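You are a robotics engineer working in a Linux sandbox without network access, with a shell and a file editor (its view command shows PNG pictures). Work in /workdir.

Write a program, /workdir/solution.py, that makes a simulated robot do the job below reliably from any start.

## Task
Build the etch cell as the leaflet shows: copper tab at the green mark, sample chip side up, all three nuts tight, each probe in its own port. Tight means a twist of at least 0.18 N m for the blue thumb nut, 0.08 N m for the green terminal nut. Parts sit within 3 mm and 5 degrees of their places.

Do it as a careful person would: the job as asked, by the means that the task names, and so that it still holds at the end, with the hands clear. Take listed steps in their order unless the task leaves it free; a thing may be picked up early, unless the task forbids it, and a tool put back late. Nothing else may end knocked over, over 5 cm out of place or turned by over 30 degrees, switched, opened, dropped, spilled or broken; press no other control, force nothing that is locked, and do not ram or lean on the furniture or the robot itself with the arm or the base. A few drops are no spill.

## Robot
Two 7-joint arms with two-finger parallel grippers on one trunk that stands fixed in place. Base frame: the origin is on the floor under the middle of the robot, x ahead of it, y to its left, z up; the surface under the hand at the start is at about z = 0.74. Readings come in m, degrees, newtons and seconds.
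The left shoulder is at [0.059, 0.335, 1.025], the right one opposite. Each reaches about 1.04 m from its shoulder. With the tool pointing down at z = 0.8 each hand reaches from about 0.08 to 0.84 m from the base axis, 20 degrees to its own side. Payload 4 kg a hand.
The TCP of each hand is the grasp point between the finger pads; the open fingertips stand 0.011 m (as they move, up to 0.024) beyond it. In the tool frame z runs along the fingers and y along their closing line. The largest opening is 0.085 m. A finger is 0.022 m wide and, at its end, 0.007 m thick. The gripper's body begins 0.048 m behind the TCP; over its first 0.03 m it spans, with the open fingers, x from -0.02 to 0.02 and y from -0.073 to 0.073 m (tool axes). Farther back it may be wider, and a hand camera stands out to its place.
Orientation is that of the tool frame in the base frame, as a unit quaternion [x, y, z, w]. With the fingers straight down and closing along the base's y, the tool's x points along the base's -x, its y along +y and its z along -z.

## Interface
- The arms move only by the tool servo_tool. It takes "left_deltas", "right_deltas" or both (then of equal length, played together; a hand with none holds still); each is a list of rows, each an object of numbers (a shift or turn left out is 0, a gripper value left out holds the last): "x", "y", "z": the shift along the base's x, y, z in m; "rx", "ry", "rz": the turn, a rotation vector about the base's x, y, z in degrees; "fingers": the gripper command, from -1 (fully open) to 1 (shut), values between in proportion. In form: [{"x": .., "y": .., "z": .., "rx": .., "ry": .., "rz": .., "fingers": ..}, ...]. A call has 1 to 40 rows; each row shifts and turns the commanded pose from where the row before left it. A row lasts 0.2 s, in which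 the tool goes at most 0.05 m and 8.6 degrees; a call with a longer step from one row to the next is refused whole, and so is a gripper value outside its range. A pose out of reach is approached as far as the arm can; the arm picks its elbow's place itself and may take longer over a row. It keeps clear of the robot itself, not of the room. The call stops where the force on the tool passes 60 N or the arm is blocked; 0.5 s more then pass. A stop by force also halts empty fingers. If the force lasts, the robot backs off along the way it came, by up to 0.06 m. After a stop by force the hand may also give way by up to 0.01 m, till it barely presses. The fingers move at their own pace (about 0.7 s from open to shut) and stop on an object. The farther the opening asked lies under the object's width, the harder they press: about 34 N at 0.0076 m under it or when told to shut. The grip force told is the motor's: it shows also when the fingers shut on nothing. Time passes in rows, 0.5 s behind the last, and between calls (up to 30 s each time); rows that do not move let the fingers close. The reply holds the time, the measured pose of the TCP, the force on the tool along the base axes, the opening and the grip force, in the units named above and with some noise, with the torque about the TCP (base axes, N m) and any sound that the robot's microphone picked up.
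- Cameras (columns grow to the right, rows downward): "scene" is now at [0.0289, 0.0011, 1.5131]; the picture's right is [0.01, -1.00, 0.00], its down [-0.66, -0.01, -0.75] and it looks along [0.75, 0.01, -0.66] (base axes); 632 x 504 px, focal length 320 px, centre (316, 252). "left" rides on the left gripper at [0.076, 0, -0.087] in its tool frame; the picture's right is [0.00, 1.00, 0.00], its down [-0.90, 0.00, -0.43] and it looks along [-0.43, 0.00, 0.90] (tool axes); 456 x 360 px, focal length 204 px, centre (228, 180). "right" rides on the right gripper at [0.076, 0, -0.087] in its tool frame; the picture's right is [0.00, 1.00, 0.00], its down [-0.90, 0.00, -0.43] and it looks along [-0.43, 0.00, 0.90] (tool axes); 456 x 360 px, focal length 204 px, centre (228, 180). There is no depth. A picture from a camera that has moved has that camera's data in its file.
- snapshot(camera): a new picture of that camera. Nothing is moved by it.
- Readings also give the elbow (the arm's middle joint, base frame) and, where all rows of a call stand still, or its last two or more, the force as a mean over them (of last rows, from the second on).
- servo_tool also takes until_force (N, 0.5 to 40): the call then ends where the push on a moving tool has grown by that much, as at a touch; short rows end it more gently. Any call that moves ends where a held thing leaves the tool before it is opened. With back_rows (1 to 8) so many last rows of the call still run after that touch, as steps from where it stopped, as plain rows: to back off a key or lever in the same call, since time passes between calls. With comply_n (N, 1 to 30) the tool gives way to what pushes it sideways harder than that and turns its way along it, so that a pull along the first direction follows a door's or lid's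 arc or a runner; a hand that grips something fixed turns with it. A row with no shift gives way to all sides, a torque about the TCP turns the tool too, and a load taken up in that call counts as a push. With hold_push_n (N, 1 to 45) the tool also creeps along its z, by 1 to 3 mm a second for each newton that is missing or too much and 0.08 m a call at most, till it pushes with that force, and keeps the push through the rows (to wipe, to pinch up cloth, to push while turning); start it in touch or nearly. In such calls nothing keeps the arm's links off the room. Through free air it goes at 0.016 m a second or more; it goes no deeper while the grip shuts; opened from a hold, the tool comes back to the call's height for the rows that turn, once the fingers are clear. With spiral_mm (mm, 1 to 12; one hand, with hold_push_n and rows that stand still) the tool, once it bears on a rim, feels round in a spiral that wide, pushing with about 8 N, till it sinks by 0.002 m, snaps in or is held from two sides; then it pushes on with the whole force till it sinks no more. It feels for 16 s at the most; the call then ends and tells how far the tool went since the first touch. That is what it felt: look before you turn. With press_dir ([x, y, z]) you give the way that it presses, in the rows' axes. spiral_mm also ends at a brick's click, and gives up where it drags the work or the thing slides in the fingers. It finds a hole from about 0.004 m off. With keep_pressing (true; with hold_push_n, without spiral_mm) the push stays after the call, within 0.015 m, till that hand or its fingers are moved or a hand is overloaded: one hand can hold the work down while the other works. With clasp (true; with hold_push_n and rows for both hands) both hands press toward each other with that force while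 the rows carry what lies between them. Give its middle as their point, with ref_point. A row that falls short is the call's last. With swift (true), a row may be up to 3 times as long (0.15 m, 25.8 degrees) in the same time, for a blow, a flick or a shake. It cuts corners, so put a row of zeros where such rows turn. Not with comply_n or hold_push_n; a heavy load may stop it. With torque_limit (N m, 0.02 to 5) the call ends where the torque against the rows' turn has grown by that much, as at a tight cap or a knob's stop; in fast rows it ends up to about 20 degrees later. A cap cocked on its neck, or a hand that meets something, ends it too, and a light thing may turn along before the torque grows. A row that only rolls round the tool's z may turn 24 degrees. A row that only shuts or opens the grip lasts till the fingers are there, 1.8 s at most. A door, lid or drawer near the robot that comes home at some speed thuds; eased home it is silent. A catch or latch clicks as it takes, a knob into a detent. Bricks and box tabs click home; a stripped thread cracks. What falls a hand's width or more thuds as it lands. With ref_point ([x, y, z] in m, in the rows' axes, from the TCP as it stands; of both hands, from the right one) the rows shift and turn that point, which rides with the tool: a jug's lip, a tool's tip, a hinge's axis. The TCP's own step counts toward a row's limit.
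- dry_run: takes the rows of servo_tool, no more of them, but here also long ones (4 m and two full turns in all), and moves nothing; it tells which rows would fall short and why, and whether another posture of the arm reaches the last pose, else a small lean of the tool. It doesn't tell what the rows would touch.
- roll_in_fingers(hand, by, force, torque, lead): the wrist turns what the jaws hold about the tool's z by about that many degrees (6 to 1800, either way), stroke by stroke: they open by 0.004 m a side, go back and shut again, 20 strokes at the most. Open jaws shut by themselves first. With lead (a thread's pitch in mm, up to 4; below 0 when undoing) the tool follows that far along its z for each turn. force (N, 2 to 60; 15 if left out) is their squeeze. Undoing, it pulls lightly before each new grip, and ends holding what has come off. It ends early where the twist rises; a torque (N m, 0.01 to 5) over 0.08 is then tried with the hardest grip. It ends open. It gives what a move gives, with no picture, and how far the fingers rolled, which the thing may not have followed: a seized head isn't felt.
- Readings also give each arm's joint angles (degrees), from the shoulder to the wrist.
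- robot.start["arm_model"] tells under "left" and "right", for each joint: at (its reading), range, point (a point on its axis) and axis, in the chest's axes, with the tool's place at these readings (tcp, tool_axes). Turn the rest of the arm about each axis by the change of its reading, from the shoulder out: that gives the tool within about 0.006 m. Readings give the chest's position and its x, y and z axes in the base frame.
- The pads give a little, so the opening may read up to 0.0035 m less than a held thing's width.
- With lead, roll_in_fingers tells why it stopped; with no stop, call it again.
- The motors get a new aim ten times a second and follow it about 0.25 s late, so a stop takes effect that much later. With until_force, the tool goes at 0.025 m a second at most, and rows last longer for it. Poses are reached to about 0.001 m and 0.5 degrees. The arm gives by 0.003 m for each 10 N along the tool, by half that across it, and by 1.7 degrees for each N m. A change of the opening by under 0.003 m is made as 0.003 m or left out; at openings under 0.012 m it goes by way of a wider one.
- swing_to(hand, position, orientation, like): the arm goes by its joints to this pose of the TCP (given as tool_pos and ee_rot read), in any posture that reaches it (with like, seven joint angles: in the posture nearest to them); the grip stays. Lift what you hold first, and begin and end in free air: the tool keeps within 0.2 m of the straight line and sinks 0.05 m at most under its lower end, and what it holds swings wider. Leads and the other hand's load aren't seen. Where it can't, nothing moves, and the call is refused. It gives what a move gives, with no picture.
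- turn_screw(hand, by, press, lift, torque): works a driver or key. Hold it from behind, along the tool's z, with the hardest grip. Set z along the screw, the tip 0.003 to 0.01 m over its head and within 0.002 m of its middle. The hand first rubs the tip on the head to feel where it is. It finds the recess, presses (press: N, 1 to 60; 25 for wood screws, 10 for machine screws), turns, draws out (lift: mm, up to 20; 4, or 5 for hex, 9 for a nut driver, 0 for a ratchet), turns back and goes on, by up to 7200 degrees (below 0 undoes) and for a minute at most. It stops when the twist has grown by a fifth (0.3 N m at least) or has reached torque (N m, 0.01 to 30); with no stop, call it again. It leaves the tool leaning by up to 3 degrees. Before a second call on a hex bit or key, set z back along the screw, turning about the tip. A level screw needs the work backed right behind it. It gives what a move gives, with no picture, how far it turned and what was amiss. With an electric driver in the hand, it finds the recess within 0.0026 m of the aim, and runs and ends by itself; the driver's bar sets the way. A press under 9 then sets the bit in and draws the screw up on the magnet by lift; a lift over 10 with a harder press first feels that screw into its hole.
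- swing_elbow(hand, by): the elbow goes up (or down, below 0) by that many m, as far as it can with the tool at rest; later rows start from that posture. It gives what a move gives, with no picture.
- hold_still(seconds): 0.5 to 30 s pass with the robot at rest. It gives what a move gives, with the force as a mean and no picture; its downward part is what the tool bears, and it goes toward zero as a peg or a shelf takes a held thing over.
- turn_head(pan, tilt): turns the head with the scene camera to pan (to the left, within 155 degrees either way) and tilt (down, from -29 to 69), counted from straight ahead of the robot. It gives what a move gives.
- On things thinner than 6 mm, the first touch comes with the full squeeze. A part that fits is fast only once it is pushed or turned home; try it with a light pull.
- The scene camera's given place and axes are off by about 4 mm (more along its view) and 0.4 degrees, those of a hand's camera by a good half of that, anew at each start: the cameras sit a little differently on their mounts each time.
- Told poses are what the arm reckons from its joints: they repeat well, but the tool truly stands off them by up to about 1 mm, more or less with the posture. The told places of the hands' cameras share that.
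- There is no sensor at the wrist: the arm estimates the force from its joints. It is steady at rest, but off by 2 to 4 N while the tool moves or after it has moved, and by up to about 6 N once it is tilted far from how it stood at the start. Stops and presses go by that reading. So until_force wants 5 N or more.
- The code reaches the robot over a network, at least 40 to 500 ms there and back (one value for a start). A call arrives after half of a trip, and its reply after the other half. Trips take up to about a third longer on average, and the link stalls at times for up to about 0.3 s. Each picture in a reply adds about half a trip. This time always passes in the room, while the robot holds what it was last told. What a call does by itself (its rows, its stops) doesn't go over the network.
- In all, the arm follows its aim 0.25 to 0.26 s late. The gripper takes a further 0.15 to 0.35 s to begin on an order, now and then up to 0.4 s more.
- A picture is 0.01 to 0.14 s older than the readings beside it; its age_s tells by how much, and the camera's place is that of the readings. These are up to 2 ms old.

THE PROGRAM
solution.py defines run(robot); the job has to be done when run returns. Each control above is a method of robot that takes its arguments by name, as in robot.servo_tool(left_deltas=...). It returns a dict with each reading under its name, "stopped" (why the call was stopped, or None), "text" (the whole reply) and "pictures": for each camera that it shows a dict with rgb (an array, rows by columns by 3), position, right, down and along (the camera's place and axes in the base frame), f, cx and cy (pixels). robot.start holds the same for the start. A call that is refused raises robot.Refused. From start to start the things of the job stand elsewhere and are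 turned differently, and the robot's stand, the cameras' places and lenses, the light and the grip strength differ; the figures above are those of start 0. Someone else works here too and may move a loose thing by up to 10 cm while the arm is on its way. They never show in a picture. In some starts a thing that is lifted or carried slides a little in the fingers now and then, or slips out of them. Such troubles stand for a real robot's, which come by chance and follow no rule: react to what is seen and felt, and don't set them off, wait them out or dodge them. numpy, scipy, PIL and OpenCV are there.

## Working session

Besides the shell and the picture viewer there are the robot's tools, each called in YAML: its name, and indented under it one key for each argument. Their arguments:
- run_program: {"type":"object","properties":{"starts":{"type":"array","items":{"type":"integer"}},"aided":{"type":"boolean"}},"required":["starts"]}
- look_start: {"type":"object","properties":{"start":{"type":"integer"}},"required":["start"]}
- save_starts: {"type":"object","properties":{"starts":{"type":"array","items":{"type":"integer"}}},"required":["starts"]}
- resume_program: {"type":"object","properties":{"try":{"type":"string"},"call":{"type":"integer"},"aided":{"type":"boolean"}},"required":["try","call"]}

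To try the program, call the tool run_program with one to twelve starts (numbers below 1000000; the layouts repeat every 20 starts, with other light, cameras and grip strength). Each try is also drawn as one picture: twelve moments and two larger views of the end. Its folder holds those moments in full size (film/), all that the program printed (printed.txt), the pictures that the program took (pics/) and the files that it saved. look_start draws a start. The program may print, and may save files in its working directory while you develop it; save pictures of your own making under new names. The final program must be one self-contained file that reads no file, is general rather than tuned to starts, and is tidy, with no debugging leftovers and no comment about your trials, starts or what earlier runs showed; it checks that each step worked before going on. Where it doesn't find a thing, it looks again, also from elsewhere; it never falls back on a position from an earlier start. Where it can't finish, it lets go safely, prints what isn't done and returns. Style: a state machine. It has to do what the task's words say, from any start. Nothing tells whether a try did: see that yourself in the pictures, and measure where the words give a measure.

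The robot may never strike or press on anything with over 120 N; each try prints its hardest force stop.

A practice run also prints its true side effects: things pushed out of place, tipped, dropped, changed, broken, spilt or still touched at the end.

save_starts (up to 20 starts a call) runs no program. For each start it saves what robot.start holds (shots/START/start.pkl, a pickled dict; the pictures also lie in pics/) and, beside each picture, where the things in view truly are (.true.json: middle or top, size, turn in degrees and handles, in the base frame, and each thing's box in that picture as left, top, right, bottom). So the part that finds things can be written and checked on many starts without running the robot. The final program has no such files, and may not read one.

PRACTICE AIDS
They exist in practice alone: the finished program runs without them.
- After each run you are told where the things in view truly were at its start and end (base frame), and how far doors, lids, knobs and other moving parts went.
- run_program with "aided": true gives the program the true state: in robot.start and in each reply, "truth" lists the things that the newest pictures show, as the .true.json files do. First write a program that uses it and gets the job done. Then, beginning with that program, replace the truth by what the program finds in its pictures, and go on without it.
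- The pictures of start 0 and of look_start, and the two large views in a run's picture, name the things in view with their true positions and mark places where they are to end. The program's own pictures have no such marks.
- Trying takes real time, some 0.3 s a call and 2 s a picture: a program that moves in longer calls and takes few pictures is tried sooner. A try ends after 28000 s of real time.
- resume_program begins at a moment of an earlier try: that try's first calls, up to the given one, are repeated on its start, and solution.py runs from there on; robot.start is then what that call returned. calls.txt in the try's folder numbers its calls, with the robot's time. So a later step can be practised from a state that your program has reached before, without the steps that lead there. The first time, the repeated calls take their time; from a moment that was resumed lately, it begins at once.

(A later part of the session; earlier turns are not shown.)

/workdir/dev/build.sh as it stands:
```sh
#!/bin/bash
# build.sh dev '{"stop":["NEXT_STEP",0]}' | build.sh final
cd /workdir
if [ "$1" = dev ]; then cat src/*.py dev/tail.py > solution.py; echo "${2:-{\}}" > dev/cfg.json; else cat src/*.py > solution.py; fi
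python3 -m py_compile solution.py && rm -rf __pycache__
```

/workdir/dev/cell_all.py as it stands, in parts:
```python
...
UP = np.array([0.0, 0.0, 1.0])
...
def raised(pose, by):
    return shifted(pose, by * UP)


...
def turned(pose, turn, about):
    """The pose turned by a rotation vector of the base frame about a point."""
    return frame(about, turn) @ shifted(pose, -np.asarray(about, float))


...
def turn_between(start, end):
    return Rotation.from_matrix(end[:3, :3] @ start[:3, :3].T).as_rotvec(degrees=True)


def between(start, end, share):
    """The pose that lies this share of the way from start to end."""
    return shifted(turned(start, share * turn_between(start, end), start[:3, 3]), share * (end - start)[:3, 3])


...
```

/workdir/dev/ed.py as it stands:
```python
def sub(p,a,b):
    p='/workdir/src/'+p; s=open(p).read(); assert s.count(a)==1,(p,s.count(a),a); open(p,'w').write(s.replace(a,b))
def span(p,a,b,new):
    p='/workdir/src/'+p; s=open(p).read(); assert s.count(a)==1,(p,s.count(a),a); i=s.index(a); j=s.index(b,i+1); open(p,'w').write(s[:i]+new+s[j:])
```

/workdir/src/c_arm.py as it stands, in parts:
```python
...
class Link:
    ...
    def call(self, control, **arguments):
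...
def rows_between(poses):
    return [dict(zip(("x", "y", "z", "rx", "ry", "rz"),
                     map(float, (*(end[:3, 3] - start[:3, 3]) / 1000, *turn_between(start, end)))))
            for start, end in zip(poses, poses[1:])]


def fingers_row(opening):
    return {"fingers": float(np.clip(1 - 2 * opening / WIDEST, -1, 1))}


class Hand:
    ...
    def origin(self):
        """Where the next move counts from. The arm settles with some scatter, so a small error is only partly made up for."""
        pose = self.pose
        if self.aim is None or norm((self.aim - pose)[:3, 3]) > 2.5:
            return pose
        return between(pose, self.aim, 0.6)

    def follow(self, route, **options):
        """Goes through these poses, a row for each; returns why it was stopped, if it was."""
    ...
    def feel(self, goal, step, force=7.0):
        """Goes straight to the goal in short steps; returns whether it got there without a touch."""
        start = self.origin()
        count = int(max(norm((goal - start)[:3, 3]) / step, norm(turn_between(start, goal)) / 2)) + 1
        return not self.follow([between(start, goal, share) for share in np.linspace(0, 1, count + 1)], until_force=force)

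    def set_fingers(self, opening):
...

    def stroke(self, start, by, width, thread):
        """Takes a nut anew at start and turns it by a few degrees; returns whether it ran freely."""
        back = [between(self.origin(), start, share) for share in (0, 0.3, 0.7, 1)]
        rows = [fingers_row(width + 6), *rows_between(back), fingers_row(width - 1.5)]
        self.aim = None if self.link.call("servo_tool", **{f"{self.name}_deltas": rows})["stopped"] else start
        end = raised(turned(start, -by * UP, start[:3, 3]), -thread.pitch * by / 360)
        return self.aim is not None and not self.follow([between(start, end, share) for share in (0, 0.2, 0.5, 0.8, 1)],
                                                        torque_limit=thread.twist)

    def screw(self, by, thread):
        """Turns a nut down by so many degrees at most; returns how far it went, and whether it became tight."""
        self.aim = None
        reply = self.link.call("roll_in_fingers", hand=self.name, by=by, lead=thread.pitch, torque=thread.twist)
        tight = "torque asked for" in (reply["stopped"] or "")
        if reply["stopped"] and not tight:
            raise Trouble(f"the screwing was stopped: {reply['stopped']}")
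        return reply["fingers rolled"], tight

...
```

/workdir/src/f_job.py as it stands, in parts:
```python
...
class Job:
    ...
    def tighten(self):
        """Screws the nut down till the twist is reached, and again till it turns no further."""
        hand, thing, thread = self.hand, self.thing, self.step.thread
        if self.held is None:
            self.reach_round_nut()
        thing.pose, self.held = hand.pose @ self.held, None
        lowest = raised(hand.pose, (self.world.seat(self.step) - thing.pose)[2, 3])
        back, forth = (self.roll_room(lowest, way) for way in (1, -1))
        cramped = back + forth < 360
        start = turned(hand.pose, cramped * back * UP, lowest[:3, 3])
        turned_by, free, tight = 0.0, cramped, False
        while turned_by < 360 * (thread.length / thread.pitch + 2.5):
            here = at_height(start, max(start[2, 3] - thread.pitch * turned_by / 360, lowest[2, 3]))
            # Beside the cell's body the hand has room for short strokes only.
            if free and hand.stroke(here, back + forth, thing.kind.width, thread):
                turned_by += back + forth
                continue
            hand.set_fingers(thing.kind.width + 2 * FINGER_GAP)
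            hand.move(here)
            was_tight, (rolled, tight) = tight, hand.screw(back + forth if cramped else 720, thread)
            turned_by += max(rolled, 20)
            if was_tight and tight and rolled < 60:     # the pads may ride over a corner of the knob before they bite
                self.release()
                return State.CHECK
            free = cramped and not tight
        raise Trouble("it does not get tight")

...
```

```bash
cd /workdir/dev; grep -il "crack" ../runs/021*/log.txt; grep -h -i "sound" ../runs/021*/log.txt | sed 's/.*sound/sound/' | cut -c1-80 | sort | uniq -c | sort -rn | head; python3 - <<'E'
from ed import *
span('c_arm.py','    def stroke(self','    def screw(self','''    def stroke(self, start, by, width, thread):
        """Takes a nut anew at start and turns it by a part of a turn; returns whether it ran freely."""
        rows = [fingers_row(width + 6), *rows_between(straight(self.origin(), start, 5, 8)), fingers_row(width - 1.5)]
        self.aim = None if self.link.call("servo_tool", **{f"{self.name}_deltas": rows})["stopped"] else start
        end = raised(turned(start, -by * UP, start[:3, 3]), -thread.pitch * by / 360)
        return self.aim is not None and not self.follow(straight(start, end, 5, 8), torque_limit=thread.twist)

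''')
sub('c_arm.py','''def fingers_row(opening):''','''def straight(start, end, step, turn):
    """Poses on the straight way from start to end, no farther apart than this step and turn."""
    count = int(max(norm((end - start)[:3, 3]) / step, norm(turn_between(start, end)) / turn)) + 1
    return [between(start, end, share) for share in np.linspace(0, 1, count + 1)]


def fingers_row(opening):''')
sub('c_arm.py','''        start = self.origin()
        count = int(max(norm((goal - start)[:3, 3]) / step, norm(turn_between(start, goal)) / 2)) + 1
        return not self.follow([between(start, goal, share) for share in np.linspace(0, 1, count + 1)], until_force=force)
''','''        return not self.follow(straight(self.origin(), goal, step, 2), until_force=force)
''')
sub('f_job.py','''        cramped = back + forth < 360
''','''        cramped, back, forth = back + forth < 360, min(back, 55), min(forth, 55)
''')
E
cat ed.py; grep -n "cramped" ../src/f_job.py; grep -n "def stroke" -A8 ../src/c_arm.py; python3 t21.py 021 nut | tail -12;  python3 t21.py 021 ring | tail -12; python3 t21.py 021 chip | tail
```

```text
def sub(p,a,b):
    p='/workdir/src/'+p; s=open(p).read(); assert s.count(a)==1,(p,s.count(a),a); open(p,'w').write(s.replace(a,b))
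def span(p,a,b,new):
    p='/workdir/src/'+p; s=open(p).read(); assert s.count(a)==1,(p,s.count(a),a); i=s.index(a); j=s.index(b,i+1); open(p,'w').write(s[:i]+new+s[j:])
402:        cramped, back, forth = back + forth < 360, min(back, 55), min(forth, 55)
403:        start = turned(hand.pose, cramped * back * UP, lowest[:3, 3])
404:        turned_by, free, tight = 0.0, cramped, False
413:            was_tight, (rolled, tight) = tight, hand.screw(back + forth if cramped else 720, thread)
418:            free = cramped and not tight
169:    def stroke(self, start, by, width, thread):
170-        """Takes a nut anew at start and turns it by a part of a turn; returns whether it ran freely."""
171-        rows = [fingers_row(width + 6), *rows_between(straight(self.origin(), start, 5, 8)), fingers_row(width - 1.5)]
172-        self.aim = None if self.link.call("servo_tool", **{f"{self.name}_deltas": rows})["stopped"] else start
173-        end = raised(turned(start, -by * UP, start[:3, 3]), -thread.pitch * by / 360)
174-        return self.aim is not None and not self.follow(straight(start, end, 5, 8), torque_limit=thread.twist)
175-
176-    def screw(self, by, thread):
177-        """Turns a nut down by so many degrees at most; returns how far it went, and whether it became tight."""
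41 P369 blu q0.97(0.97) n35 0.2 0.0 ; S372 blu q1.00(1.00) n35 0.0 -0.0 ; P396 blu q1.00(1.00) n38 -0.0 -0.0 ; A399 blu q0.97(1.00) n38 -0.1 -0.0 ; I411 blu q1.00(1.00) n38 0.3 0.0 ; P457 blu q1.00(1.00) n35 0.1 0.0 ; A460 blu q1.00(0.97) n35 0.0 -0.0 ; I466 blu q0.97(1.00) n35 0.2 -0.0 ; P513 gre q1.00(1.00) n30 -0.3 -0.2 ; S517 gre q1.00(1.00) n30 0.0 -0.1 ; P540 gre q1.00(1.00) n24 -0.3 -0.0 ; A543 gre q0.79(0.76) n24 -0.0 -0.0 ; I552 gre q1.00(1.00) n25 0.0 -0.0
43 P367 blu q1.00(1.00) n37 -0.4 0.0 ; S370 blu q1.00(1.00) n37 -0.0 0.0 ; P394 blu q1.00(1.00) n33 0.1 0.0 ; A397 blu q1.00(1.00) n33 -0.0 0.0 ; I403 blu q1.00(1.00) n33 -0.0 0.0 ; P449 blu q1.00(1.00) n35 0.0 0.0 ; A452 blu q1.00(1.00) n34 0.4 -0.0 ; I458 blu q0.97(0.97) n34 0.1 -0.0 ; P501 gre q1.00(1.00) n23 -0.1 -0.0 ; A504 gre q1.00(1.00) n23 0.1 -0.0 ; I513 gre q1.00(1.00) n23 -0.3 -0.0
44 P358 blu q1.00(1.00) n34 0.4 -0.0 ; S361 blu q1.00(1.00) n33 -1.5 -0.0 ; P385 blu q1.00(1.00) n34 -0.5 0.0 ; A388 blu q0.97(1.00) n34 -0.2 0.0 ; I394 blu q1.00(1.00) n34 0.2 0.0 ; P440 blu q1.00(1.00) n33 -0.2 -0.0 ; A443 blu q1.00(1.00) n33 -0.0 -0.0 ; I449 blu q0.97(0.97) n33 0.2 -0.0 ; P492 gre q0.84(0.83) n33 2.7 -0.1 ; S496 gre q0.56(0.57) n36 -0.5 -0.1 ; P519 gre q1.00(1.00) n22 -0.5 -0.0 ; A522 gre q1.00(1.00) n22 0.1 -0.0 ; I528 gre q1.00(1.00) n22 -0.1 -0.0
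45 P392 blu q1.00(1.00) n37 -0.2 -0.0 ; S395 blu q1.00(1.00) n36 0.0 -0.0 ; P419 blu q1.00(1.00) n34 -0.2 0.0 ; A422 blu q1.00(1.00) n34 -0.0 0.0 ; I428 blu q1.00(1.00) n34 0.0 0.0 ; P474 blu q1.00(1.00) n36 -0.2 0.0 ; A477 blu q1.00(1.00) n36 -0.1 -0.0 ; I483 blu q1.00(1.00) n35 0.3 -0.0 ; P544 gre q1.00(1.00) n22 -0.2 -0.0 ; A547 gre q1.00(1.00) n22 0.0 -0.0 ; I559 gre q1.00(1.00) n23 0.1 -0.0
46 
48 P391 blu q1.00(1.00) n35 -0.4 0.0 ; A394 blu q1.00(1.00) n35 -0.1 -0.0 ; I406 blu q0.97(0.94) n35 0.1 -0.1 ; P451 blu q0.97(0.97) n37 -0.4 -0.0 ; A454 blu q1.00(1.00) n37 -0.1 -0.0 ; I460 blu q0.95(0.94) n37 -0.0 -0.0 ; A464 blu q1.00(1.00) n37 0.0 -0.0 ; I470 blu q0.92(0.94) n36 -0.0 -0.1 ; A474 blu q1.00(1.00) n37 -0.1 0.0 ; I480 blu q1.00(1.00) n36 0.3 -0.1 ; P526 gre q1.00(1.00) n21 -0.9 0.0 ; S529 gre q1.00(1.00) n22 -0.2 0.0 ; P553 gre q1.00(1.00) n24 -0.1 -0.0 ; A556 gre q1.00(1.00) n24 0.1 0.0 ; I565 gre q0.95(0.95) n21 -0.4 -0.0
49 P419 blu q1.00(1.00) n35 -0.5 0.0 ; A422 blu q0.97(0.97) n35 -0.0 -0.0 ; I434 blu q0.97(0.97) n34 0.6 -0.0 ; P479 blu q1.00(1.00) n35 -0.2 0.0 ; A482 blu q1.00(1.00) n35 -0.1 -0.0 ; I488 blu q1.00(1.00) n35 0.3 0.0 ; P531 gre q1.00(1.00) n26 0.0 -0.0 ; P558 gre q1.00(1.00) n25 -0.6 -0.0 ; A561 gre q1.00(1.00) n25 0.1 0.0 ; I567 gre q1.00(1.00) n23 -0.5 -0.0
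50 P378 blu q0.89(0.90) n31 0.0 -0.0 ; S381 blu q1.00(1.00) n35 0.0 0.0 ; P405 blu q1.00(1.00) n37 -0.2 0.0 ; A408 blu q1.00(0.97) n37 -0.2 0.0 ; I417 blu q1.00(1.00) n37 0.3 -0.0 ; P463 blu q1.00(1.00) n33 -0.1 0.0 ; A466 blu q1.00(1.00) n33 0.0 -0.0 ; I475 blu q1.00(1.00) n33 0.1 0.0 ; P521 gre q0.97(1.00) n37 -0.2 0.0 ; S525 gre q0.95(1.00) n38 -0.4 -0.0 ; P549 gre q1.00(1.00) n23 0.6 -0.0 ; A552 gre q0.96(0.94) n23 0.0 0.0 ; I567 gre q1.00(1.00) n23 0.0 -0.0
52 
57 
58 P353 blu q1.00(1.00) n37 0.2 0.0 ; S356 blu q1.00(1.00) n37 -0.0 -0.0 ; P380 blu q1.00(1.00) n36 -0.1 -0.0 ; A383 blu q1.00(1.00) n36 -0.1 0.0 ; I389 blu q1.00(1.00) n36 0.1 0.0 ; P435 blu q1.00(1.00) n43 0.0 -0.0 ; S439 blu q1.00(1.00) n43 -0.1 0.0 ; P462 blu q1.00(1.00) n37 0.4 -0.0 ; A465 blu q1.00(1.00) n36 0.0 -0.0 ; I474 blu q1.00(0.97) n36 0.1 -0.0 ; P521 gre q0.69(0.73) n26 0.8 0.0 ; S525 gre q0.89(0.82) n28 -0.3 -0.0 ; P549 gre q1.00(1.00) n25 -0.5 0.0 ; A552 gre q1.00(1.00) n25 0.1 0.0 ; I564 gre q1.00(1.00) n24 -0.6 -0.0
4
41 P291 ora q0.97(1.00) n31 -0.2 0.0 ; A294 ora q1.00(1.00) n31 0.1 -0.0 ; I300 ora q1.00(1.00) n31 0.1 0.0 ; P330 ora q1.00(1.00) n31 -0.1 0.0 ; A333 ora q1.00(1.00) n31 0.0 -0.0 ; I339 ora q1.00(0.96) n31 -0.1 0.0
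43 P289 ora q1.00(1.00) n31 -0.3 0.0 ; A292 ora q1.00(1.00) n31 0.0 0.0 ; I298 ora q1.00(1.00) n31 0.0 0.0 ; P328 ora q1.00(1.00) n31 0.0 0.0 ; A331 ora q0.97(0.96) n31 0.2 -0.0 ; I337 ora q1.00(1.00) n31 -0.1 0.0
44 P280 ora q1.00(1.00) n31 0.2 0.0 ; A283 ora q1.00(1.00) n31 0.0 0.0 ; I289 ora q1.00(1.00) n31 0.1 0.0 ; P319 ora q1.00(1.00) n31 -0.1 -0.0 ; A322 ora q1.00(1.00) n31 -0.1 -0.0 ; I328 ora q1.00(1.00) n31 -0.1 -0.0
45 P276 ora q1.00(1.00) n31 -0.2 0.0 ; P303 ora q1.00(1.00) n29 -0.3 0.0 ; A306 ora q1.00(1.00) n29 -0.0 -0.0 ; I312 ora q1.00(1.00) n28 -0.1 -0.0 ; A316 ora q1.00(1.00) n29 -0.0 -0.0 ; I322 ora q1.00(1.00) n29 -0.1 0.0 ; P353 ora q1.00(1.00) n33 0.1 0.0 ; A356 ora q1.00(1.00) n32 0.0 -0.1 ; I362 ora q0.97(0.96) n32 -0.1 0.0
46 
48 P300 ora q1.00(1.00) n31 -0.6 -0.0 ; A303 ora q1.00(1.00) n31 0.1 -0.0 ; I309 ora q1.00(1.00) n31 0.1 0.0 ; P352 ora q1.00(1.00) n32 -0.5 -0.0 ; A355 ora q0.91(0.96) n32 0.6 -0.0 ; I361 ora q0.97(0.96) n32 -0.1 0.0
49 P315 ora q1.00(1.00) n31 -1.1 -0.0 ; A318 ora q1.00(1.00) n31 -0.1 -0.0 ; I324 ora q1.00(1.00) n31 0.1 -0.0 ; P354 ora q1.00(1.00) n33 -0.4 0.0 ; P380 ora q1.00(1.00) n30 -0.3 -0.0 ; A383 ora q1.00(1.00) n30 0.1 -0.0 ; I389 ora q1.00(0.96) n30 -0.1 -0.0
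50 P278 ora q1.00(1.00) n32 -0.2 0.0 ; A281 ora q1.00(1.00) n32 -0.0 -0.0 ; I287 ora q1.00(0.96) n32 0.0 0.0 ; P317 ora q1.00(1.00) n31 -0.0 0.0 ; A320 ora q0.97(0.96) n31 0.1 0.0 ; I326 ora q1.00(1.00) n31 -0.1 0.0
52 
57 P273 ora q1.00(1.00) n33 -0.5 0.0 ; A276 ora q0.97(0.96) n33 -0.1 -0.0 ; I282 ora q1.00(1.00) n33 0.1 0.0
58 P274 ora q1.00(1.00) n31 -0.5 0.0 ; A277 ora q1.00(0.96) n31 0.1 0.0 ; I283 ora q1.00(1.00) n31 -0.0 0.0 ; P314 ora q1.00(1.00) n31 0.3 -0.0 ; A317 ora q1.00(1.00) n31 0.0 -0.0 ; I323 ora q0.97(0.96) n31 -0.0 -0.0
0
44 P163 pur q1.00(1.00) n19 -0.4 -0.0 ; A166 pur q1.00(1.00) n19 -0.2 0.0 ; I172 pur q1.00(1.00) n19 0.0 0.0
45 P150 pur q1.00(1.00) n20 -0.2 -0.0 ; A153 pur q0.95(1.00) n20 -0.0 0.0 ; I168 pur q1.00(1.00) n20 -0.0 0.1
46 P200 pur q1.00(1.00) n19 0.4 -0.0 ; A203 pur q1.00(1.00) n19 0.1 -0.0 ; I218 pur q1.00(1.00) n19 -0.1 -0.0
48 P151 pur q1.00(1.00) n19 -0.0 -0.0 ; A154 pur q1.00(1.00) n19 0.1 0.0 ; I169 pur q1.00(1.00) n19 -0.0 -0.0
49 P170 pur q1.00(1.00) n19 -0.2 -0.0 ; A173 pur q0.95(1.00) n19 0.1 -0.0 ; I188 pur q1.00(1.00) n19 -0.1 0.0
50 P157 pur q1.00(1.00) n19 0.2 0.0 ; A160 pur q1.00(1.00) n19 0.1 0.0 ; I169 pur q1.00(1.00) n19 -0.1 0.0
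52 P174 pur q1.00(1.00) n19 0.2 -0.0 ; A177 pur q1.00(1.00) n19 0.0 0.0 ; I186 pur q1.00(1.00) n19 0.1 0.0
57 P153 pur q1.00(1.00) n19 0.0 -0.0 ; A156 pur q1.00(1.00) n19 -0.0 0.0 ; I165 pur q1.00(1.00) n19 -0.0 -0.0
58 P156 pur q1.00(1.00) n20 -0.4 -0.0 ; A159 pur q0.95(0.94) n20 -0.0 -0.0 ; I165 pur q1.00(1.00) n20 -0.0 -0.0
0
```

```bash
cd /workdir; dev/build.sh dev '{"troubles":7}'
```

```text
(no output)
```

run_program:
  starts: [60,62,66,67,71,72,73,74,75,76,77,79]

```text
start 60: the program ran to its end; ended at 1978 s after 885 calls; force stops 0; side effects: none; picture: runs/022_start60/film.png
truly, at the start (base frame, m): etch cell base middle [0.64, -0.029, 0.779], turned -91.0 degrees; copper contact plate middle [0.571, 0.235, 0.765], turned -90.0 degrees; beige sample plate middle [0.672, 0.235, 0.761], turned -90.0 degrees; purple chip sample middle [0.525, 0.155, 0.753], turned -90.0 degrees; black seal plate middle [0.75, 0.235, 0.758], turned -90.0 degrees; white cell body middle [0.685, -0.295, 0.775], turned -90.0 degrees; orange spacer ring middle [0.597, -0.332, 0.75], turned -105.0 degrees; orange spacer ring middle [0.6, -0.379, 0.75], turned -90.0 degrees; grey cell lid middle [0.595, -0.233, 0.756], turned -90.0 degrees; red counter electrode middle [0.762, -0.317, 0.787], turned -90.0 degrees; blue reference electrode middle [0.762, -0.229, 0.787], turned -90.0 degrees; black heat probe middle [0.762, -0.361, 0.787], turned -90.0 degrees; yellow gas tube middle [0.762, -0.273, 0.787], turned -90.0 degrees; blue thumb nut middle [0.507, -0.273, 0.756], turned 14.0 degrees; blue thumb nut middle [0.535, -0.381, 0.756], turned 90.0 degrees; green terminal nut middle [0.48, 0.326, 0.75], turned -164.0 degrees
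truly, at the end (base frame, m): etch cell base middle [0.64, -0.029, 0.779], turned -91.0 degrees; copper contact plate middle [0.615, -0.029, 0.77], turned -90.0 degrees; beige sample plate middle [0.639, -0.029, 0.771], turned -91.0 degrees; black seal plate middle [0.64, -0.03, 0.778], turned -90.0 degrees; white cell body middle [0.64, -0.029, 0.808], turned -91.0 degrees; grey cell lid middle [0.64, -0.03, 0.838], turned -91.0 degrees; blue thumb nut middle [0.641, 0.057, 0.806], turned 20.0 degrees; blue thumb nut middle [0.639, -0.115, 0.806], turned 102.0 degrees; green terminal nut middle [0.583, -0.029, 0.774], turned -151.0 degrees; probe parts board middle [0.64, -0.295, 0.767], turned -90.0 degrees; plate parts board middle [0.64, 0.235, 0.748], turned -90.0 degrees
#230 white cell body: it is no longer where it was seen
#240 white cell body: looking for it
#885 The etch cell is built.
steps done 15 calls 885 real 3920 cpu 35 MB 131

start 62: the program ran to its end; ended at 1876 s after 878 calls; force stops 0; side effects: none; picture: runs/022_start62/film.png
truly, at the start (base frame, m): etch cell base middle [0.676, -0.035, 0.779], turned -85.0 degrees; copper contact plate middle [0.564, 0.269, 0.765], turned -90.0 degrees; beige sample plate middle [0.665, 0.269, 0.761], turned -90.0 degrees; purple chip sample middle [0.518, 0.189, 0.753], turned -90.0 degrees; black seal plate middle [0.743, 0.269, 0.758], turned -90.0 degrees; white cell body middle [0.685, -0.295, 0.775], turned -90.0 degrees; orange spacer ring middle [0.509, -0.259, 0.75], turned 151.0 degrees; orange spacer ring middle [0.611, -0.389, 0.75], turned 65.0 degrees; grey cell lid middle [0.595, -0.233, 0.756], turned -90.0 degrees; red counter electrode middle [0.762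, -0.317, 0.787], turned -90.0 degrees; blue reference electrode middle [0.762, -0.229, 0.787], turned -90.0 degrees; black heat probe middle [0.762, -0.361, 0.787], turned -90.0 degrees; yellow gas tube middle [0.762, -0.273, 0.787], turned -90.0 degrees; blue thumb nut middle [0.535, -0.323, 0.756], turned 90.0 degrees; blue thumb nut middle [0.559, -0.39, 0.756], turned 135.0 degrees; green terminal nut middle [0.518, 0.349, 0.756], turned 90.0 degrees
truly, at the end (base frame, m): etch cell base middle [0.676, -0.036, 0.779], turned -85.0 degrees; copper contact plate middle [0.652, -0.037, 0.77], turned -85.0 degrees; beige sample plate middle [0.676, -0.035, 0.771], turned -85.0 degrees; white cell body middle [0.676, -0.035, 0.808], turned -85.0 degrees; orange spacer ring middle [0.669, 0.05, 0.795], turned -135.0 degrees; orange spacer ring middle [0.684, -0.122, 0.795], turned 66.0 degrees; grey cell lid middle [0.677, -0.036, 0.838], turned -85.0 degrees; red counter electrode middle [0.674, -0.002, 0.839], turned -60.0 degrees; blue reference electrode middle [0.676, -0.025, 0.839], turned -60.0 degrees; black heat probe middle [0.678, -0.048, 0.839], turned -46.0 degrees; yellow gas tube middle [0.68, -0.07, 0.839], turned -60.0 degrees; blue thumb nut middle [0.669, 0.05, 0.806], turned 110.0 degrees; blue thumb nut middle [0.684, -0.121, 0.806], turned 143.0 degrees; green terminal nut middle [0.62, -0.04, 0.774], turned -14.0 degrees; plate parts board middle [0.633, 0.269, 0.748], turned -90.0 degrees; probe parts board middle [0.64, -0.295, 0.767], turned -90.0 degrees
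#144 purple chip sample: it is no longer where it was seen
#154 purple chip sample: looking for it
#878 The etch cell is built.
steps done 15 calls 878 real 4051 cpu 37 MB 131

start 66: the program ran to its end; ended at 2107 s after 1021 calls; force stops 0; side effects: none; picture: runs/022_start66/film.png
truly, at the start (base frame, m): etch cell base middle [0.668, -0.092, 0.779], turned -90.0 degrees; copper contact plate middle [0.553, 0.298, 0.761], turned 98.0 degrees; beige sample plate middle [0.672, 0.185, 0.761], turned -90.0 degrees; purple chip sample middle [0.525, 0.105, 0.753], turned -90.0 degrees; black seal plate middle [0.75, 0.185, 0.758], turned -90.0 degrees; white cell body middle [0.685, -0.345, 0.775], turned -90.0 degrees; orange spacer ring middle [0.6, -0.373, 0.75], turned -90.0 degrees; orange spacer ring middle [0.6, -0.429, 0.75], turned -90.0 degrees; grey cell lid middle [0.595, -0.283, 0.756], turned -90.0 degrees; red counter electrode middle [0.762, -0.367, 0.787], turned -90.0 degrees; blue reference electrode middle [0.762, -0.279, 0.787], turned -90.0 degrees; black heat probe middle [0.762, -0.411, 0.787], turned -90.0 degrees; yellow gas tube middle [0.762, -0.323, 0.787], turned -90.0 degrees; blue thumb nut middle [0.515, -0.336, 0.756], turned 99.0 degrees; blue thumb nut middle [0.613, -0.527, 0.748], turned -94.0 degrees; green terminal nut middle [0.813, 0.155, 0.75], turned 78.0 degrees
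truly, at the end (base frame, m): etch cell base middle [0.668, -0.092, 0.779], turned -90.0 degrees; copper contact plate middle [0.645, -0.092, 0.77], turned -90.0 degrees; beige sample plate middle [0.669, -0.092, 0.771], turned -90.0 degrees; white cell body middle [0.669, -0.092, 0.808], turned -90.0 degrees; grey cell lid middle [0.669, -0.093, 0.838], turned -89.0 degrees; blue thumb nut middle [0.668, -0.006, 0.806], turned 109.0 degrees; blue thumb nut middle [0.668, -0.178, 0.806], turned -35.0 degrees; green terminal nut middle [0.613, -0.093, 0.774], turned 68.0 degrees; probe parts board middle [0.64, -0.345, 0.767], turned -90.0 degrees
#779 grey lid: it is no longer where it was seen
#789 grey lid: looking for it
#1021 The etch cell is built.
steps done 15 calls 1021 real 4141 cpu 43 MB 130

start 67: the program ran to its end; ended at 2115 s after 939 calls; force stops 0; side effects: none; picture: runs/022_start67/film.png
truly, at the start (base frame, m): etch cell base middle [0.658, 0.025, 0.779], turned -96.0 degrees; copper contact plate middle [0.572, 0.303, 0.765], turned -88.0 degrees; beige sample plate middle [0.673, 0.306, 0.761], turned -88.0 degrees; purple chip sample middle [0.528, 0.221, 0.753], turned -88.0 degrees; black seal plate middle [0.751, 0.308, 0.758], turned -88.0 degrees; white cell body middle [0.685, -0.245, 0.775], turned -90.0 degrees; orange spacer ring middle [0.472, -0.293, 0.742], turned 25.0 degrees; orange spacer ring middle [0.6, -0.329, 0.75], turned -90.0 degrees; grey cell lid middle [0.595, -0.183, 0.756], turned -90.0 degrees; red counter electrode middle [0.762, -0.267, 0.787], turned -90.0 degrees; blue reference electrode middle [0.762, -0.179, 0.787], turned -90.0 degrees; black heat probe middle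 [0.762, -0.311, 0.787], turned -90.0 degrees; yellow gas tube middle [0.762, -0.223, 0.787], turned -90.0 degrees; blue thumb nut middle [0.529, -0.285, 0.756], turned -90.0 degrees; blue thumb nut middle [0.535, -0.331, 0.756], turned 90.0 degrees; green terminal nut middle [0.523, 0.381, 0.756], turned 92.0 degrees
truly, at the end (base frame, m): etch cell base middle [0.658, 0.025, 0.779], turned -96.0 degrees; copper contact plate middle [0.634, 0.028, 0.77], turned -96.0 degrees; beige sample plate middle [0.658, 0.025, 0.771], turned -96.0 degrees; white cell body middle [0.657, 0.026, 0.808], turned -96.0 degrees; orange spacer ring middle [0.648, -0.06, 0.795], turned 114.0 degrees; grey cell lid middle [0.657, 0.025, 0.838], turned -96.0 degrees; blue reference electrode middle [0.658, 0.036, 0.839], turned -60.0 degrees; blue thumb nut middle [0.667, 0.111, 0.806], turned -56.0 degrees; blue thumb nut middle [0.648, -0.06, 0.806], turned 96.0 degrees; green terminal nut middle [0.602, 0.031, 0.774], turned -22.0 degrees; plate parts board middle [0.641, 0.305, 0.748], turned -88.0 degrees; probe parts board middle [0.64, -0.245, 0.767], turned -90.0 degrees
#939 The etch cell is built.
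steps done 15 calls 939 real 4313 cpu 35 MB 130

start 71: the program ran to its end; ended at 1937 s after 870 calls; force stops 0; side effects: none; picture: runs/022_start71/film.png
truly, at the start (base frame, m): etch cell base middle [0.642, -0.025, 0.779], turned -91.0 degrees; copper contact plate middle [0.564, 0.257, 0.765], turned -86.0 degrees; beige sample plate middle [0.664, 0.264, 0.761], turned -86.0 degrees; purple chip sample middle [0.523, 0.174, 0.753], turned -86.0 degrees; black seal plate middle [0.742, 0.269, 0.758], turned -86.0 degrees; white cell body middle [0.685, -0.295, 0.775], turned -90.0 degrees; orange spacer ring middle [0.528, -0.251, 0.75], turned -157.0 degrees; orange spacer ring middle [0.6, -0.379, 0.75], turned -90.0 degrees; grey cell lid middle [0.595, -0.233, 0.756], turned -90.0 degrees; red counter electrode middle [0.762, -0.317, 0.787], turned -90.0 degrees; blue reference electrode middle [0.762, -0.229, 0.787], turned -90.0 degrees; black heat probe middle [0.762, -0.361, 0.787], turned -90.0 degrees; yellow gas tube middle [0.762, -0.273, 0.787], turned -90.0 degrees; blue thumb nut middle [0.479, -0.266, 0.75], turned 56.0 degrees; blue thumb nut middle [0.508, -0.383, 0.756], turned 102.0 degrees; green terminal nut middle [0.496, 0.258, 0.756], turned 0.0 degrees
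truly, at the end (base frame, m): etch cell base middle [0.642, -0.025, 0.779], turned -91.0 degrees; copper contact plate middle [0.618, -0.025, 0.77], turned -91.0 degrees; beige sample plate middle [0.642, -0.025, 0.771], turned -91.0 degrees; white cell body middle [0.643, -0.025, 0.808], turned -91.0 degrees; orange spacer ring middle [0.643, 0.06, 0.795], turned -142.0 degrees; orange spacer ring middle [0.641, -0.111, 0.795], turned -60.0 degrees; grey cell lid middle [0.643, -0.025, 0.838], turned -91.0 degrees; red counter electrode middle [0.644, 0.01, 0.839], turned -45.0 degrees; blue reference electrode middle [0.643, -0.013, 0.839], turned -31.0 degrees; black heat probe middle [0.643, -0.036, 0.839], turned -14.0 degrees; yellow gas tube middle [0.642, -0.059, 0.839], turned -31.0 degrees; blue thumb nut middle [0.644, 0.061, 0.806], turned 64.0 degrees; blue thumb nut middle [0.641, -0.111, 0.806], turned 107.0 degrees; green terminal nut middle [0.586, -0.025, 0.774], turned -107.0 degrees; probe parts board middle [0.64, -0.295, 0.767], turned -90.0 degrees; plate parts board middle [0.633, 0.262, 0.748], turned -86.0 degrees
#870 The etch cell is built.
steps done 15 calls 870 real 3821 cpu 33 MB 131

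start 72: the program ran to its end; ended at 2205 s after 1010 calls; force stops 0; side effects: none; picture: runs/022_start72/film.png
truly, at the start (base frame, m): etch cell base middle [0.66, -0.034, 0.779], turned -86.0 degrees; copper contact plate middle [0.571, 0.235, 0.765], turned -90.0 degrees; beige sample plate middle [0.672, 0.235, 0.761], turned -90.0 degrees; purple chip sample middle [0.525, 0.155, 0.753], turned -90.0 degrees; black seal plate middle [0.75, 0.235, 0.758], turned -90.0 degrees; white cell body middle [0.685, -0.295, 0.775], turned -90.0 degrees; orange spacer ring middle [0.541, -0.248, 0.75], turned 79.0 degrees; grey cell lid middle [0.595, -0.233, 0.756], turned -90.0 degrees; red counter electrode middle [0.762, -0.317, 0.787], turned -90.0 degrees; blue reference electrode middle [0.762, -0.229, 0.787], turned -90.0 degrees; black heat probe middle [0.762, -0.361, 0.787], turned -90.0 degrees; yellow gas tube middle [0.762, -0.273, 0.787], turned -90.0 degrees; blue thumb nut middle [0.506, -0.335, 0.756], turned -87.0 degrees; blue thumb nut middle [0.484, -0.423, 0.75], turned -86.0 degrees; green terminal nut middle [0.464, 0.339, 0.75], turned 99.0 degrees; probe parts board middle [0.64, -0.295, 0.767], turned -90.0 degrees
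truly, at the end (base frame, m): etch cell base middle [0.66, -0.034, 0.779], turned -86.0 degrees; copper contact plate middle [0.637, -0.036, 0.77], turned -86.0 degrees; beige sample plate middle [0.66, -0.034, 0.771], turned -86.0 degrees; white cell body middle [0.66, -0.034, 0.808], turned -86.0 degrees; grey cell lid middle [0.661, -0.034, 0.838], turned -86.0 degrees; red counter electrode middle [0.658, -0.001, 0.839], turned -45.0 degrees; blue reference electrode middle [0.66, -0.023, 0.839], turned -45.0 degrees; black heat probe middle [0.662, -0.046, 0.839], turned -14.0 degrees; yellow gas tube middle [0.663, -0.069, 0.839], turned -31.0 degrees; blue thumb nut middle [0.654, 0.052, 0.806], turned -61.0 degrees; blue thumb nut middle [0.667, -0.12, 0.806], turned -49.0 degrees; green terminal nut middle [0.605, -0.039, 0.774], turned 41.0 degrees; probe parts board middle [0.64, -0.295, 0.767], turned -90.0 degrees; plate parts board middle [0.64, 0.235, 0.748], turned -90.0 degrees
#500 blue thumb nut: the screwing was stopped: it turns too hard, or the strokes slip, at about 0.28 N m
#1010 The etch cell is built.
steps done 15 calls 1010 real 4429 cpu 39 MB 131

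start 73: the program ran to its end; ended at 2061 s after 894 calls; force stops 0; side effects: none; picture: runs/022_start73/film.png
truly, at the start (base frame, m): etch cell base middle [0.63, -0.076, 0.779], turned -94.0 degrees; copper contact plate middle [0.571, 0.185, 0.765], turned -90.0 degrees; beige sample plate middle [0.672, 0.185, 0.761], turned -90.0 degrees; purple chip sample middle [0.525, 0.105, 0.753], turned -90.0 degrees; black seal plate middle [0.75, 0.185, 0.758], turned -90.0 degrees; white cell body middle [0.685, -0.345, 0.775], turned -90.0 degrees; orange spacer ring middle [0.578, -0.402, 0.75], turned -20.0 degrees; orange spacer ring middle [0.617, -0.441, 0.75], turned 7.0 degrees; grey cell lid middle [0.595, -0.283, 0.756], turned -90.0 degrees; red counter electrode middle [0.762, -0.367, 0.787], turned -90.0 degrees; blue reference electrode middle [0.762, -0.279, 0.787], turned -90.0 degrees; black heat probe middle [0.762, -0.411, 0.787], turned -90.0 degrees; yellow gas tube middle [0.762, -0.323, 0.787], turned -90.0 degrees; blue thumb nut middle [0.535, -0.373, 0.756], turned 90.0 degrees; blue thumb nut middle [0.535, -0.431, 0.756], turned 90.0 degrees; probe parts board middle [0.64, -0.345, 0.767], turned -90.0 degrees
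truly, at the end (base frame, m): etch cell base middle [0.631, -0.076, 0.779], turned -94.0 degrees; copper contact plate middle [0.606, -0.074, 0.77], turned -94.0 degrees; beige sample plate middle [0.63, -0.076, 0.771], turned -94.0 degrees; black seal plate middle [0.631, -0.077, 0.778], turned -94.0 degrees; white cell body middle [0.631, -0.076, 0.808], turned -94.0 degrees; orange spacer ring middle [0.624, -0.162, 0.795], turned 7.0 degrees; grey cell lid middle [0.631, -0.077, 0.838], turned -94.0 degrees; red counter electrode middle [0.634, -0.043, 0.839], turned -14.0 degrees; blue reference electrode middle [0.632, -0.065, 0.839], turned -31.0 degrees; black heat probe middle [0.631, -0.088, 0.839], turned -15.0 degrees; yellow gas tube middle [0.629, -0.111, 0.839], turned -31.0 degrees; blue thumb nut middle [0.637, 0.01, 0.806], turned 111.0 degrees; blue thumb nut middle [0.624, -0.162, 0.806], turned 99.0 degrees; green terminal nut middle [0.574, -0.072, 0.774], turned -114.0 degrees; probe parts board middle [0.64, -0.345, 0.767], turned -90.0 degrees
#894 The etch cell is built.
steps done 15 calls 894 real 4091 cpu 35 MB 129

start 74: the program ran to its end; ended at 2059 s after 896 calls; force stops 0; side effects: none; picture: runs/022_start74/film.png
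truly, at the start (base frame, m): etch cell base middle [0.636, -0.068, 0.779], turned -91.0 degrees; copper contact plate middle [0.568, 0.216, 0.765], turned -94.0 degrees; beige sample plate middle [0.668, 0.209, 0.761], turned -94.0 degrees; purple chip sample middle [0.516, 0.14, 0.753], turned -94.0 degrees; black seal plate middle [0.746, 0.203, 0.758], turned -94.0 degrees; white cell body middle [0.685, -0.345, 0.775], turned -90.0 degrees; orange spacer ring middle [0.532, -0.287, 0.75], turned 45.0 degrees; orange spacer ring middle [0.618, -0.402, 0.75], turned -117.0 degrees; grey cell lid middle [0.595, -0.283, 0.756], turned -90.0 degrees; red counter electrode middle [0.762, -0.367, 0.787], turned -90.0 degrees; blue reference electrode middle [0.762, -0.279, 0.787], turned -90.0 degrees; black heat probe middle [0.762, -0.411, 0.787], turned -90.0 degrees; yellow gas tube middle [0.762, -0.323, 0.787], turned -90.0 degrees; blue thumb nut middle [0.479, -0.311, 0.75], turned 87.0 degrees; blue thumb nut middle [0.557, -0.434, 0.756], turned -154.0 degrees; green terminal nut middle [0.528, 0.299, 0.756], turned 86.0 degrees
truly, at the end (base frame, m): etch cell base middle [0.635, -0.068, 0.779], turned -91.0 degrees; copper contact plate middle [0.612, -0.067, 0.77], turned -91.0 degrees; beige sample plate middle [0.635, -0.068, 0.771], turned -90.0 degrees; white cell body middle [0.635, -0.068, 0.808], turned -90.0 degrees; orange spacer ring middle [0.636, 0.017, 0.795], turned 45.0 degrees; orange spacer ring middle [0.635, -0.154, 0.795], turned -87.0 degrees; grey cell lid middle [0.635, -0.069, 0.838], turned -91.0 degrees; blue thumb nut middle [0.636, 0.018, 0.806], turned 81.0 degrees; blue thumb nut middle [0.635, -0.154, 0.806], turned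 -152.0 degrees; green terminal nut middle [0.58, -0.067, 0.774], turned -22.0 degrees; probe parts board middle [0.64, -0.345, 0.767], turned -90.0 degrees; plate parts board middle [0.636, 0.211, 0.748], turned -94.0 degrees
#896 The etch cell is built.
steps done 15 calls 896 real 4112 cpu 35 MB 130

start 75: the program ran to its end; ended at 1899 s after 901 calls; force stops 0; side effects: none; picture: runs/022_start75/film.png
truly, at the start (base frame, m): etch cell base middle [0.634, -0.033, 0.779], turned -90.0 degrees; copper contact plate middle [0.547, 0.261, 0.765], turned -94.0 degrees; beige sample plate middle [0.648, 0.255, 0.761], turned -94.0 degrees; purple chip sample middle [0.497, 0.184, 0.753], turned -94.0 degrees; black seal plate middle [0.726, 0.25, 0.758], turned -94.0 degrees; white cell body middle [0.685, -0.295, 0.775], turned -90.0 degrees; orange spacer ring middle [0.627, -0.333, 0.75], turned 110.0 degrees; orange spacer ring middle [0.6, -0.379, 0.75], turned -90.0 degrees; grey cell lid middle [0.595, -0.233, 0.756], turned -90.0 degrees; red counter electrode middle [0.762, -0.317, 0.787], turned -90.0 degrees; blue reference electrode middle [0.762, -0.229, 0.787], turned -90.0 degrees; black heat probe middle [0.762, -0.361, 0.787], turned -90.0 degrees; yellow gas tube middle [0.762, -0.273, 0.787], turned -90.0 degrees; blue thumb nut middle [0.511, -0.312, 0.756], turned -84.0 degrees; blue thumb nut middle [0.535, -0.381, 0.756], turned 90.0 degrees; green terminal nut middle [0.507, 0.344, 0.756], turned 86.0 degrees
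truly, at the end (base frame, m): etch cell base middle [0.634, -0.033, 0.779], turned -90.0 degrees; copper contact plate middle [0.61, -0.034, 0.77], turned -90.0 degrees; beige sample plate middle [0.634, -0.033, 0.771], turned -90.0 degrees; white cell body middle [0.634, -0.034, 0.808], turned -90.0 degrees; orange spacer ring middle [0.634, 0.053, 0.795], turned 124.0 degrees; orange spacer ring middle [0.634, -0.119, 0.795], turned -60.0 degrees; grey cell lid middle [0.634, -0.033, 0.838], turned -90.0 degrees; red counter electrode middle [0.634, 0.001, 0.839], turned -30.0 degrees; blue reference electrode middle [0.634, -0.022, 0.839], turned -30.0 degrees; black heat probe middle [0.634, -0.045, 0.839], turned -15.0 degrees; yellow gas tube middle [0.634, -0.068, 0.839], turned -30.0 degrees; blue thumb nut middle [0.634, 0.053, 0.806], turned -70.0 degrees; blue thumb nut middle [0.634, -0.119, 0.806], turned 94.0 degrees; green terminal nut middle [0.578, -0.034, 0.774], turned -18.0 degrees; plate parts board middle [0.616, 0.257, 0.748], turned -94.0 degrees; probe parts board middle [0.64, -0.295, 0.767], turned -90.0 degrees
#901 The etch cell is built.
steps done 15 calls 901 real 4092 cpu 32 MB 131

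start 76: the program ran to its end; ended at 2307 s after 902 calls; force stops 0; side effects: none; picture: runs/022_start76/film.png
truly, at the start (base frame, m): etch cell base middle [0.648, -0.033, 0.779], turned -89.0 degrees; copper contact plate middle [0.577, 0.251, 0.765], turned -90.0 degrees; beige sample plate middle [0.678, 0.251, 0.761], turned -90.0 degrees; purple chip sample middle [0.532, 0.17, 0.753], turned -90.0 degrees; black seal plate middle [0.756, 0.252, 0.758], turned -90.0 degrees; white cell body middle [0.685, -0.295, 0.775], turned -90.0 degrees; orange spacer ring middle [0.513, -0.26, 0.75], turned -69.0 degrees; orange spacer ring middle [0.563, -0.37, 0.75], turned -69.0 degrees; grey cell lid middle [0.595, -0.233, 0.756], turned -90.0 degrees; red counter electrode middle [0.762, -0.317, 0.787], turned -90.0 degrees; blue reference electrode middle [0.762, -0.229, 0.787], turned -90.0 degrees; black heat probe middle [0.762, -0.361, 0.787], turned -90.0 degrees; yellow gas tube middle [0.762, -0.273, 0.787], turned -90.0 degrees; blue thumb nut middle [0.515, -0.339, 0.756], turned 72.0 degrees; blue thumb nut middle [0.587, -0.457, 0.748], turned -27.0 degrees; green terminal nut middle [0.485, 0.36, 0.748], turned -28.0 degrees
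truly, at the end (base frame, m): etch cell base middle [0.647, -0.033, 0.779], turned -89.0 degrees; copper contact plate middle [0.623, -0.034, 0.77], turned -89.0 degrees; beige sample plate middle [0.647, -0.034, 0.771], turned -89.0 degrees; black seal plate middle [0.648, -0.033, 0.778], turned -89.0 degrees; white cell body middle [0.647, -0.034, 0.808], turned -89.0 degrees; orange spacer ring middle [0.646, 0.052, 0.795], turned -54.0 degrees; grey cell lid middle [0.647, -0.034, 0.838], turned -89.0 degrees; red counter electrode middle [0.646, 0.0, 0.839], turned -32.0 degrees; blue reference electrode middle [0.647, -0.023, 0.839], turned -30.0 degrees; black heat probe middle [0.647, -0.046, 0.839], turned -14.0 degrees; yellow gas tube middle [0.648, -0.069, 0.839], turned -30.0 degrees; blue thumb nut middle [0.646, 0.053, 0.806], turned 81.0 degrees; blue thumb nut middle [0.649, -0.119, 0.806], turned -20.0 degrees; green terminal nut middle [0.591, -0.034, 0.774], turned -50.0 degrees; probe parts board middle [0.64, -0.295, 0.767], turned -90.0 degrees; plate parts board middle [0.646, 0.251, 0.748], turned -90.0 degrees
#261 orange ring: it is no longer where it was seen
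#271 orange ring: looking for it
#902 The etch cell is built.
steps done 15 calls 902 real 4436 cpu 37 MB 130

start 77: the program ran to its end; ended at 2272 s after 912 calls; force stops 0; side effects: none; picture: runs/022_start77/film.png
truly, at the start (base frame, m): etch cell base middle [0.659, 0.073, 0.779], turned -85.0 degrees; copper contact plate middle [0.571, 0.349, 0.765], turned -91.0 degrees; beige sample plate middle [0.672, 0.346, 0.761], turned -91.0 degrees; purple chip sample middle [0.523, 0.27, 0.753], turned -91.0 degrees; black seal plate middle [0.75, 0.345, 0.758], turned -91.0 degrees; white cell body middle [0.685, -0.195, 0.775], turned -90.0 degrees; orange spacer ring middle [0.764, -0.292, 0.75], turned -132.0 degrees; orange spacer ring middle [0.627, -0.218, 0.75], turned -40.0 degrees; grey cell lid middle [0.595, -0.133, 0.756], turned -90.0 degrees; red counter electrode middle [0.762, -0.217, 0.787], turned -90.0 degrees; blue reference electrode middle [0.762, -0.129, 0.787], turned -90.0 degrees; black heat probe middle [0.762, -0.261, 0.787], turned -90.0 degrees; yellow gas tube middle [0.762, -0.173, 0.787], turned -90.0 degrees; blue thumb nut middle [0.517, -0.194, 0.756], turned -176.0 degrees; blue thumb nut middle [0.535, -0.281, 0.756], turned 90.0 degrees; green terminal nut middle [0.527, 0.43, 0.756], turned 89.0 degrees
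truly, at the end (base frame, m): etch cell base middle [0.659, 0.073, 0.779], turned -85.0 degrees; copper contact plate middle [0.634, 0.071, 0.77], turned -85.0 degrees; beige sample plate middle [0.659, 0.073, 0.771], turned -85.0 degrees; black seal plate middle [0.658, 0.073, 0.778], turned -85.0 degrees; white cell body middle [0.659, 0.073, 0.808], turned -85.0 degrees; orange spacer ring middle [0.666, -0.013, 0.795], turned -132.0 degrees; grey cell lid middle [0.659, 0.073, 0.838], turned -85.0 degrees; blue thumb nut middle [0.651, 0.158, 0.806], turned -165.0 degrees; blue thumb nut middle [0.666, -0.013, 0.806], turned 108.0 degrees; green terminal nut middle [0.602, 0.068, 0.774], turned -15.0 degrees; plate parts board middle [0.64, 0.347, 0.748], turned -91.0 degrees
#476 green terminal nut: looking for it
#912 The etch cell is built.
steps done 15 calls 912 real 4328 cpu 43 MB 130

start 79: the program ran to its end; ended at 1473 s after 684 calls; force stops 0; side effects: none; picture: runs/022_start79/film.png
truly, at the start (base frame, m): etch cell base middle [0.634, -0.037, 0.779], turned -94.0 degrees; copper contact plate middle [0.571, 0.235, 0.765], turned -90.0 degrees; beige sample plate middle [0.672, 0.235, 0.761], turned -90.0 degrees; purple chip sample middle [0.525, 0.155, 0.753], turned -90.0 degrees; black seal plate middle [0.75, 0.235, 0.758], turned -90.0 degrees; white cell body middle [0.685, -0.295, 0.775], turned -90.0 degrees; orange spacer ring middle [0.577, -0.326, 0.75], turned -66.0 degrees; orange spacer ring middle [0.536, -0.26, 0.75], turned 127.0 degrees; grey cell lid middle [0.595, -0.233, 0.756], turned -90.0 degrees; red counter electrode middle [0.762, -0.317, 0.787], turned -90.0 degrees; blue reference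 electrode middle [0.762, -0.229, 0.787], turned -90.0 degrees; black heat probe middle [0.762, -0.361, 0.787], turned -90.0 degrees; yellow gas tube middle [0.762, -0.273, 0.787], turned -90.0 degrees; blue thumb nut middle [0.535, -0.323, 0.756], turned 90.0 degrees; blue thumb nut middle [0.519, -0.379, 0.756], turned 31.0 degrees; green terminal nut middle [0.48, 0.265, 0.748], turned 158.0 degrees
truly, at the end (base frame, m): etch cell base middle [0.628, -0.04, 0.779], turned -96.0 degrees; copper contact plate middle [0.605, -0.038, 0.77], turned -96.0 degrees; beige sample plate middle [0.629, -0.039, 0.771], turned -96.0 degrees; white cell body middle [0.629, -0.04, 0.808], turned -96.0 degrees; grey cell lid middle [0.595, -0.233, 0.756], turned -90.0 degrees; red counter electrode middle [0.762, -0.317, 0.787], turned -90.0 degrees; blue reference electrode middle [0.762, -0.229, 0.787], turned -90.0 degrees; black heat probe middle [0.762, -0.361, 0.787], turned -90.0 degrees; yellow gas tube middle [0.762, -0.273, 0.787], turned -90.0 degrees; blue thumb nut middle [0.637, 0.046, 0.806], turned 108.0 degrees; blue thumb nut middle [0.62, -0.125, 0.806], turned 55.0 degrees; green terminal nut middle [0.48, 0.265, 0.748], turned 158.0 degrees; probe parts board middle [0.64, -0.295, 0.767], turned -90.0 degrees; plate parts board middle [0.64, 0.235, 0.748], turned -90.0 degrees
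#466 blue thumb nut: the screwing was stopped: it turns too hard, or the strokes slip, at about 0.26 N m
#485 blue thumb nut: the right hand did not get where it was sent: stopped in row 6 (right hand): the held thing left the tool; the commanded pose is now the measured one
#492 blue thumb nut: looking for it
#508 blue thumb nut: the right hand did not get where it was sent: stopped in row 6 (right hand): the held thing left the tool; the commanded pose is now the measured one
#546 blue thumb nut: looking for it
#567 blue thumb nut: looking for it
#574 blue thumb nut: looking for it
#595 blue thumb nut: looking for it
#603 blue thumb nut: looking for it
#610 blue thumb nut: looking for it
#617 blue thumb nut: looking for it
#624 blue thumb nut: looking for it
#624 blue thumb nut: it does not get any nearer to its seat
#632 blue thumb nut: looking for it
#632 blue thumb nut: it does not get any nearer to its seat
#639 blue thumb nut: looking for it
#639 blue thumb nut: it does not get any nearer to its seat
#680 blue thumb nut: it is no longer where it was seen
#684 Not done: blue thumb nut, green terminal nut, grey lid, yellow probe, black probe, blue probe, red probe.
steps done 8 calls 684 real 2602 cpu 77 MB 133
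```

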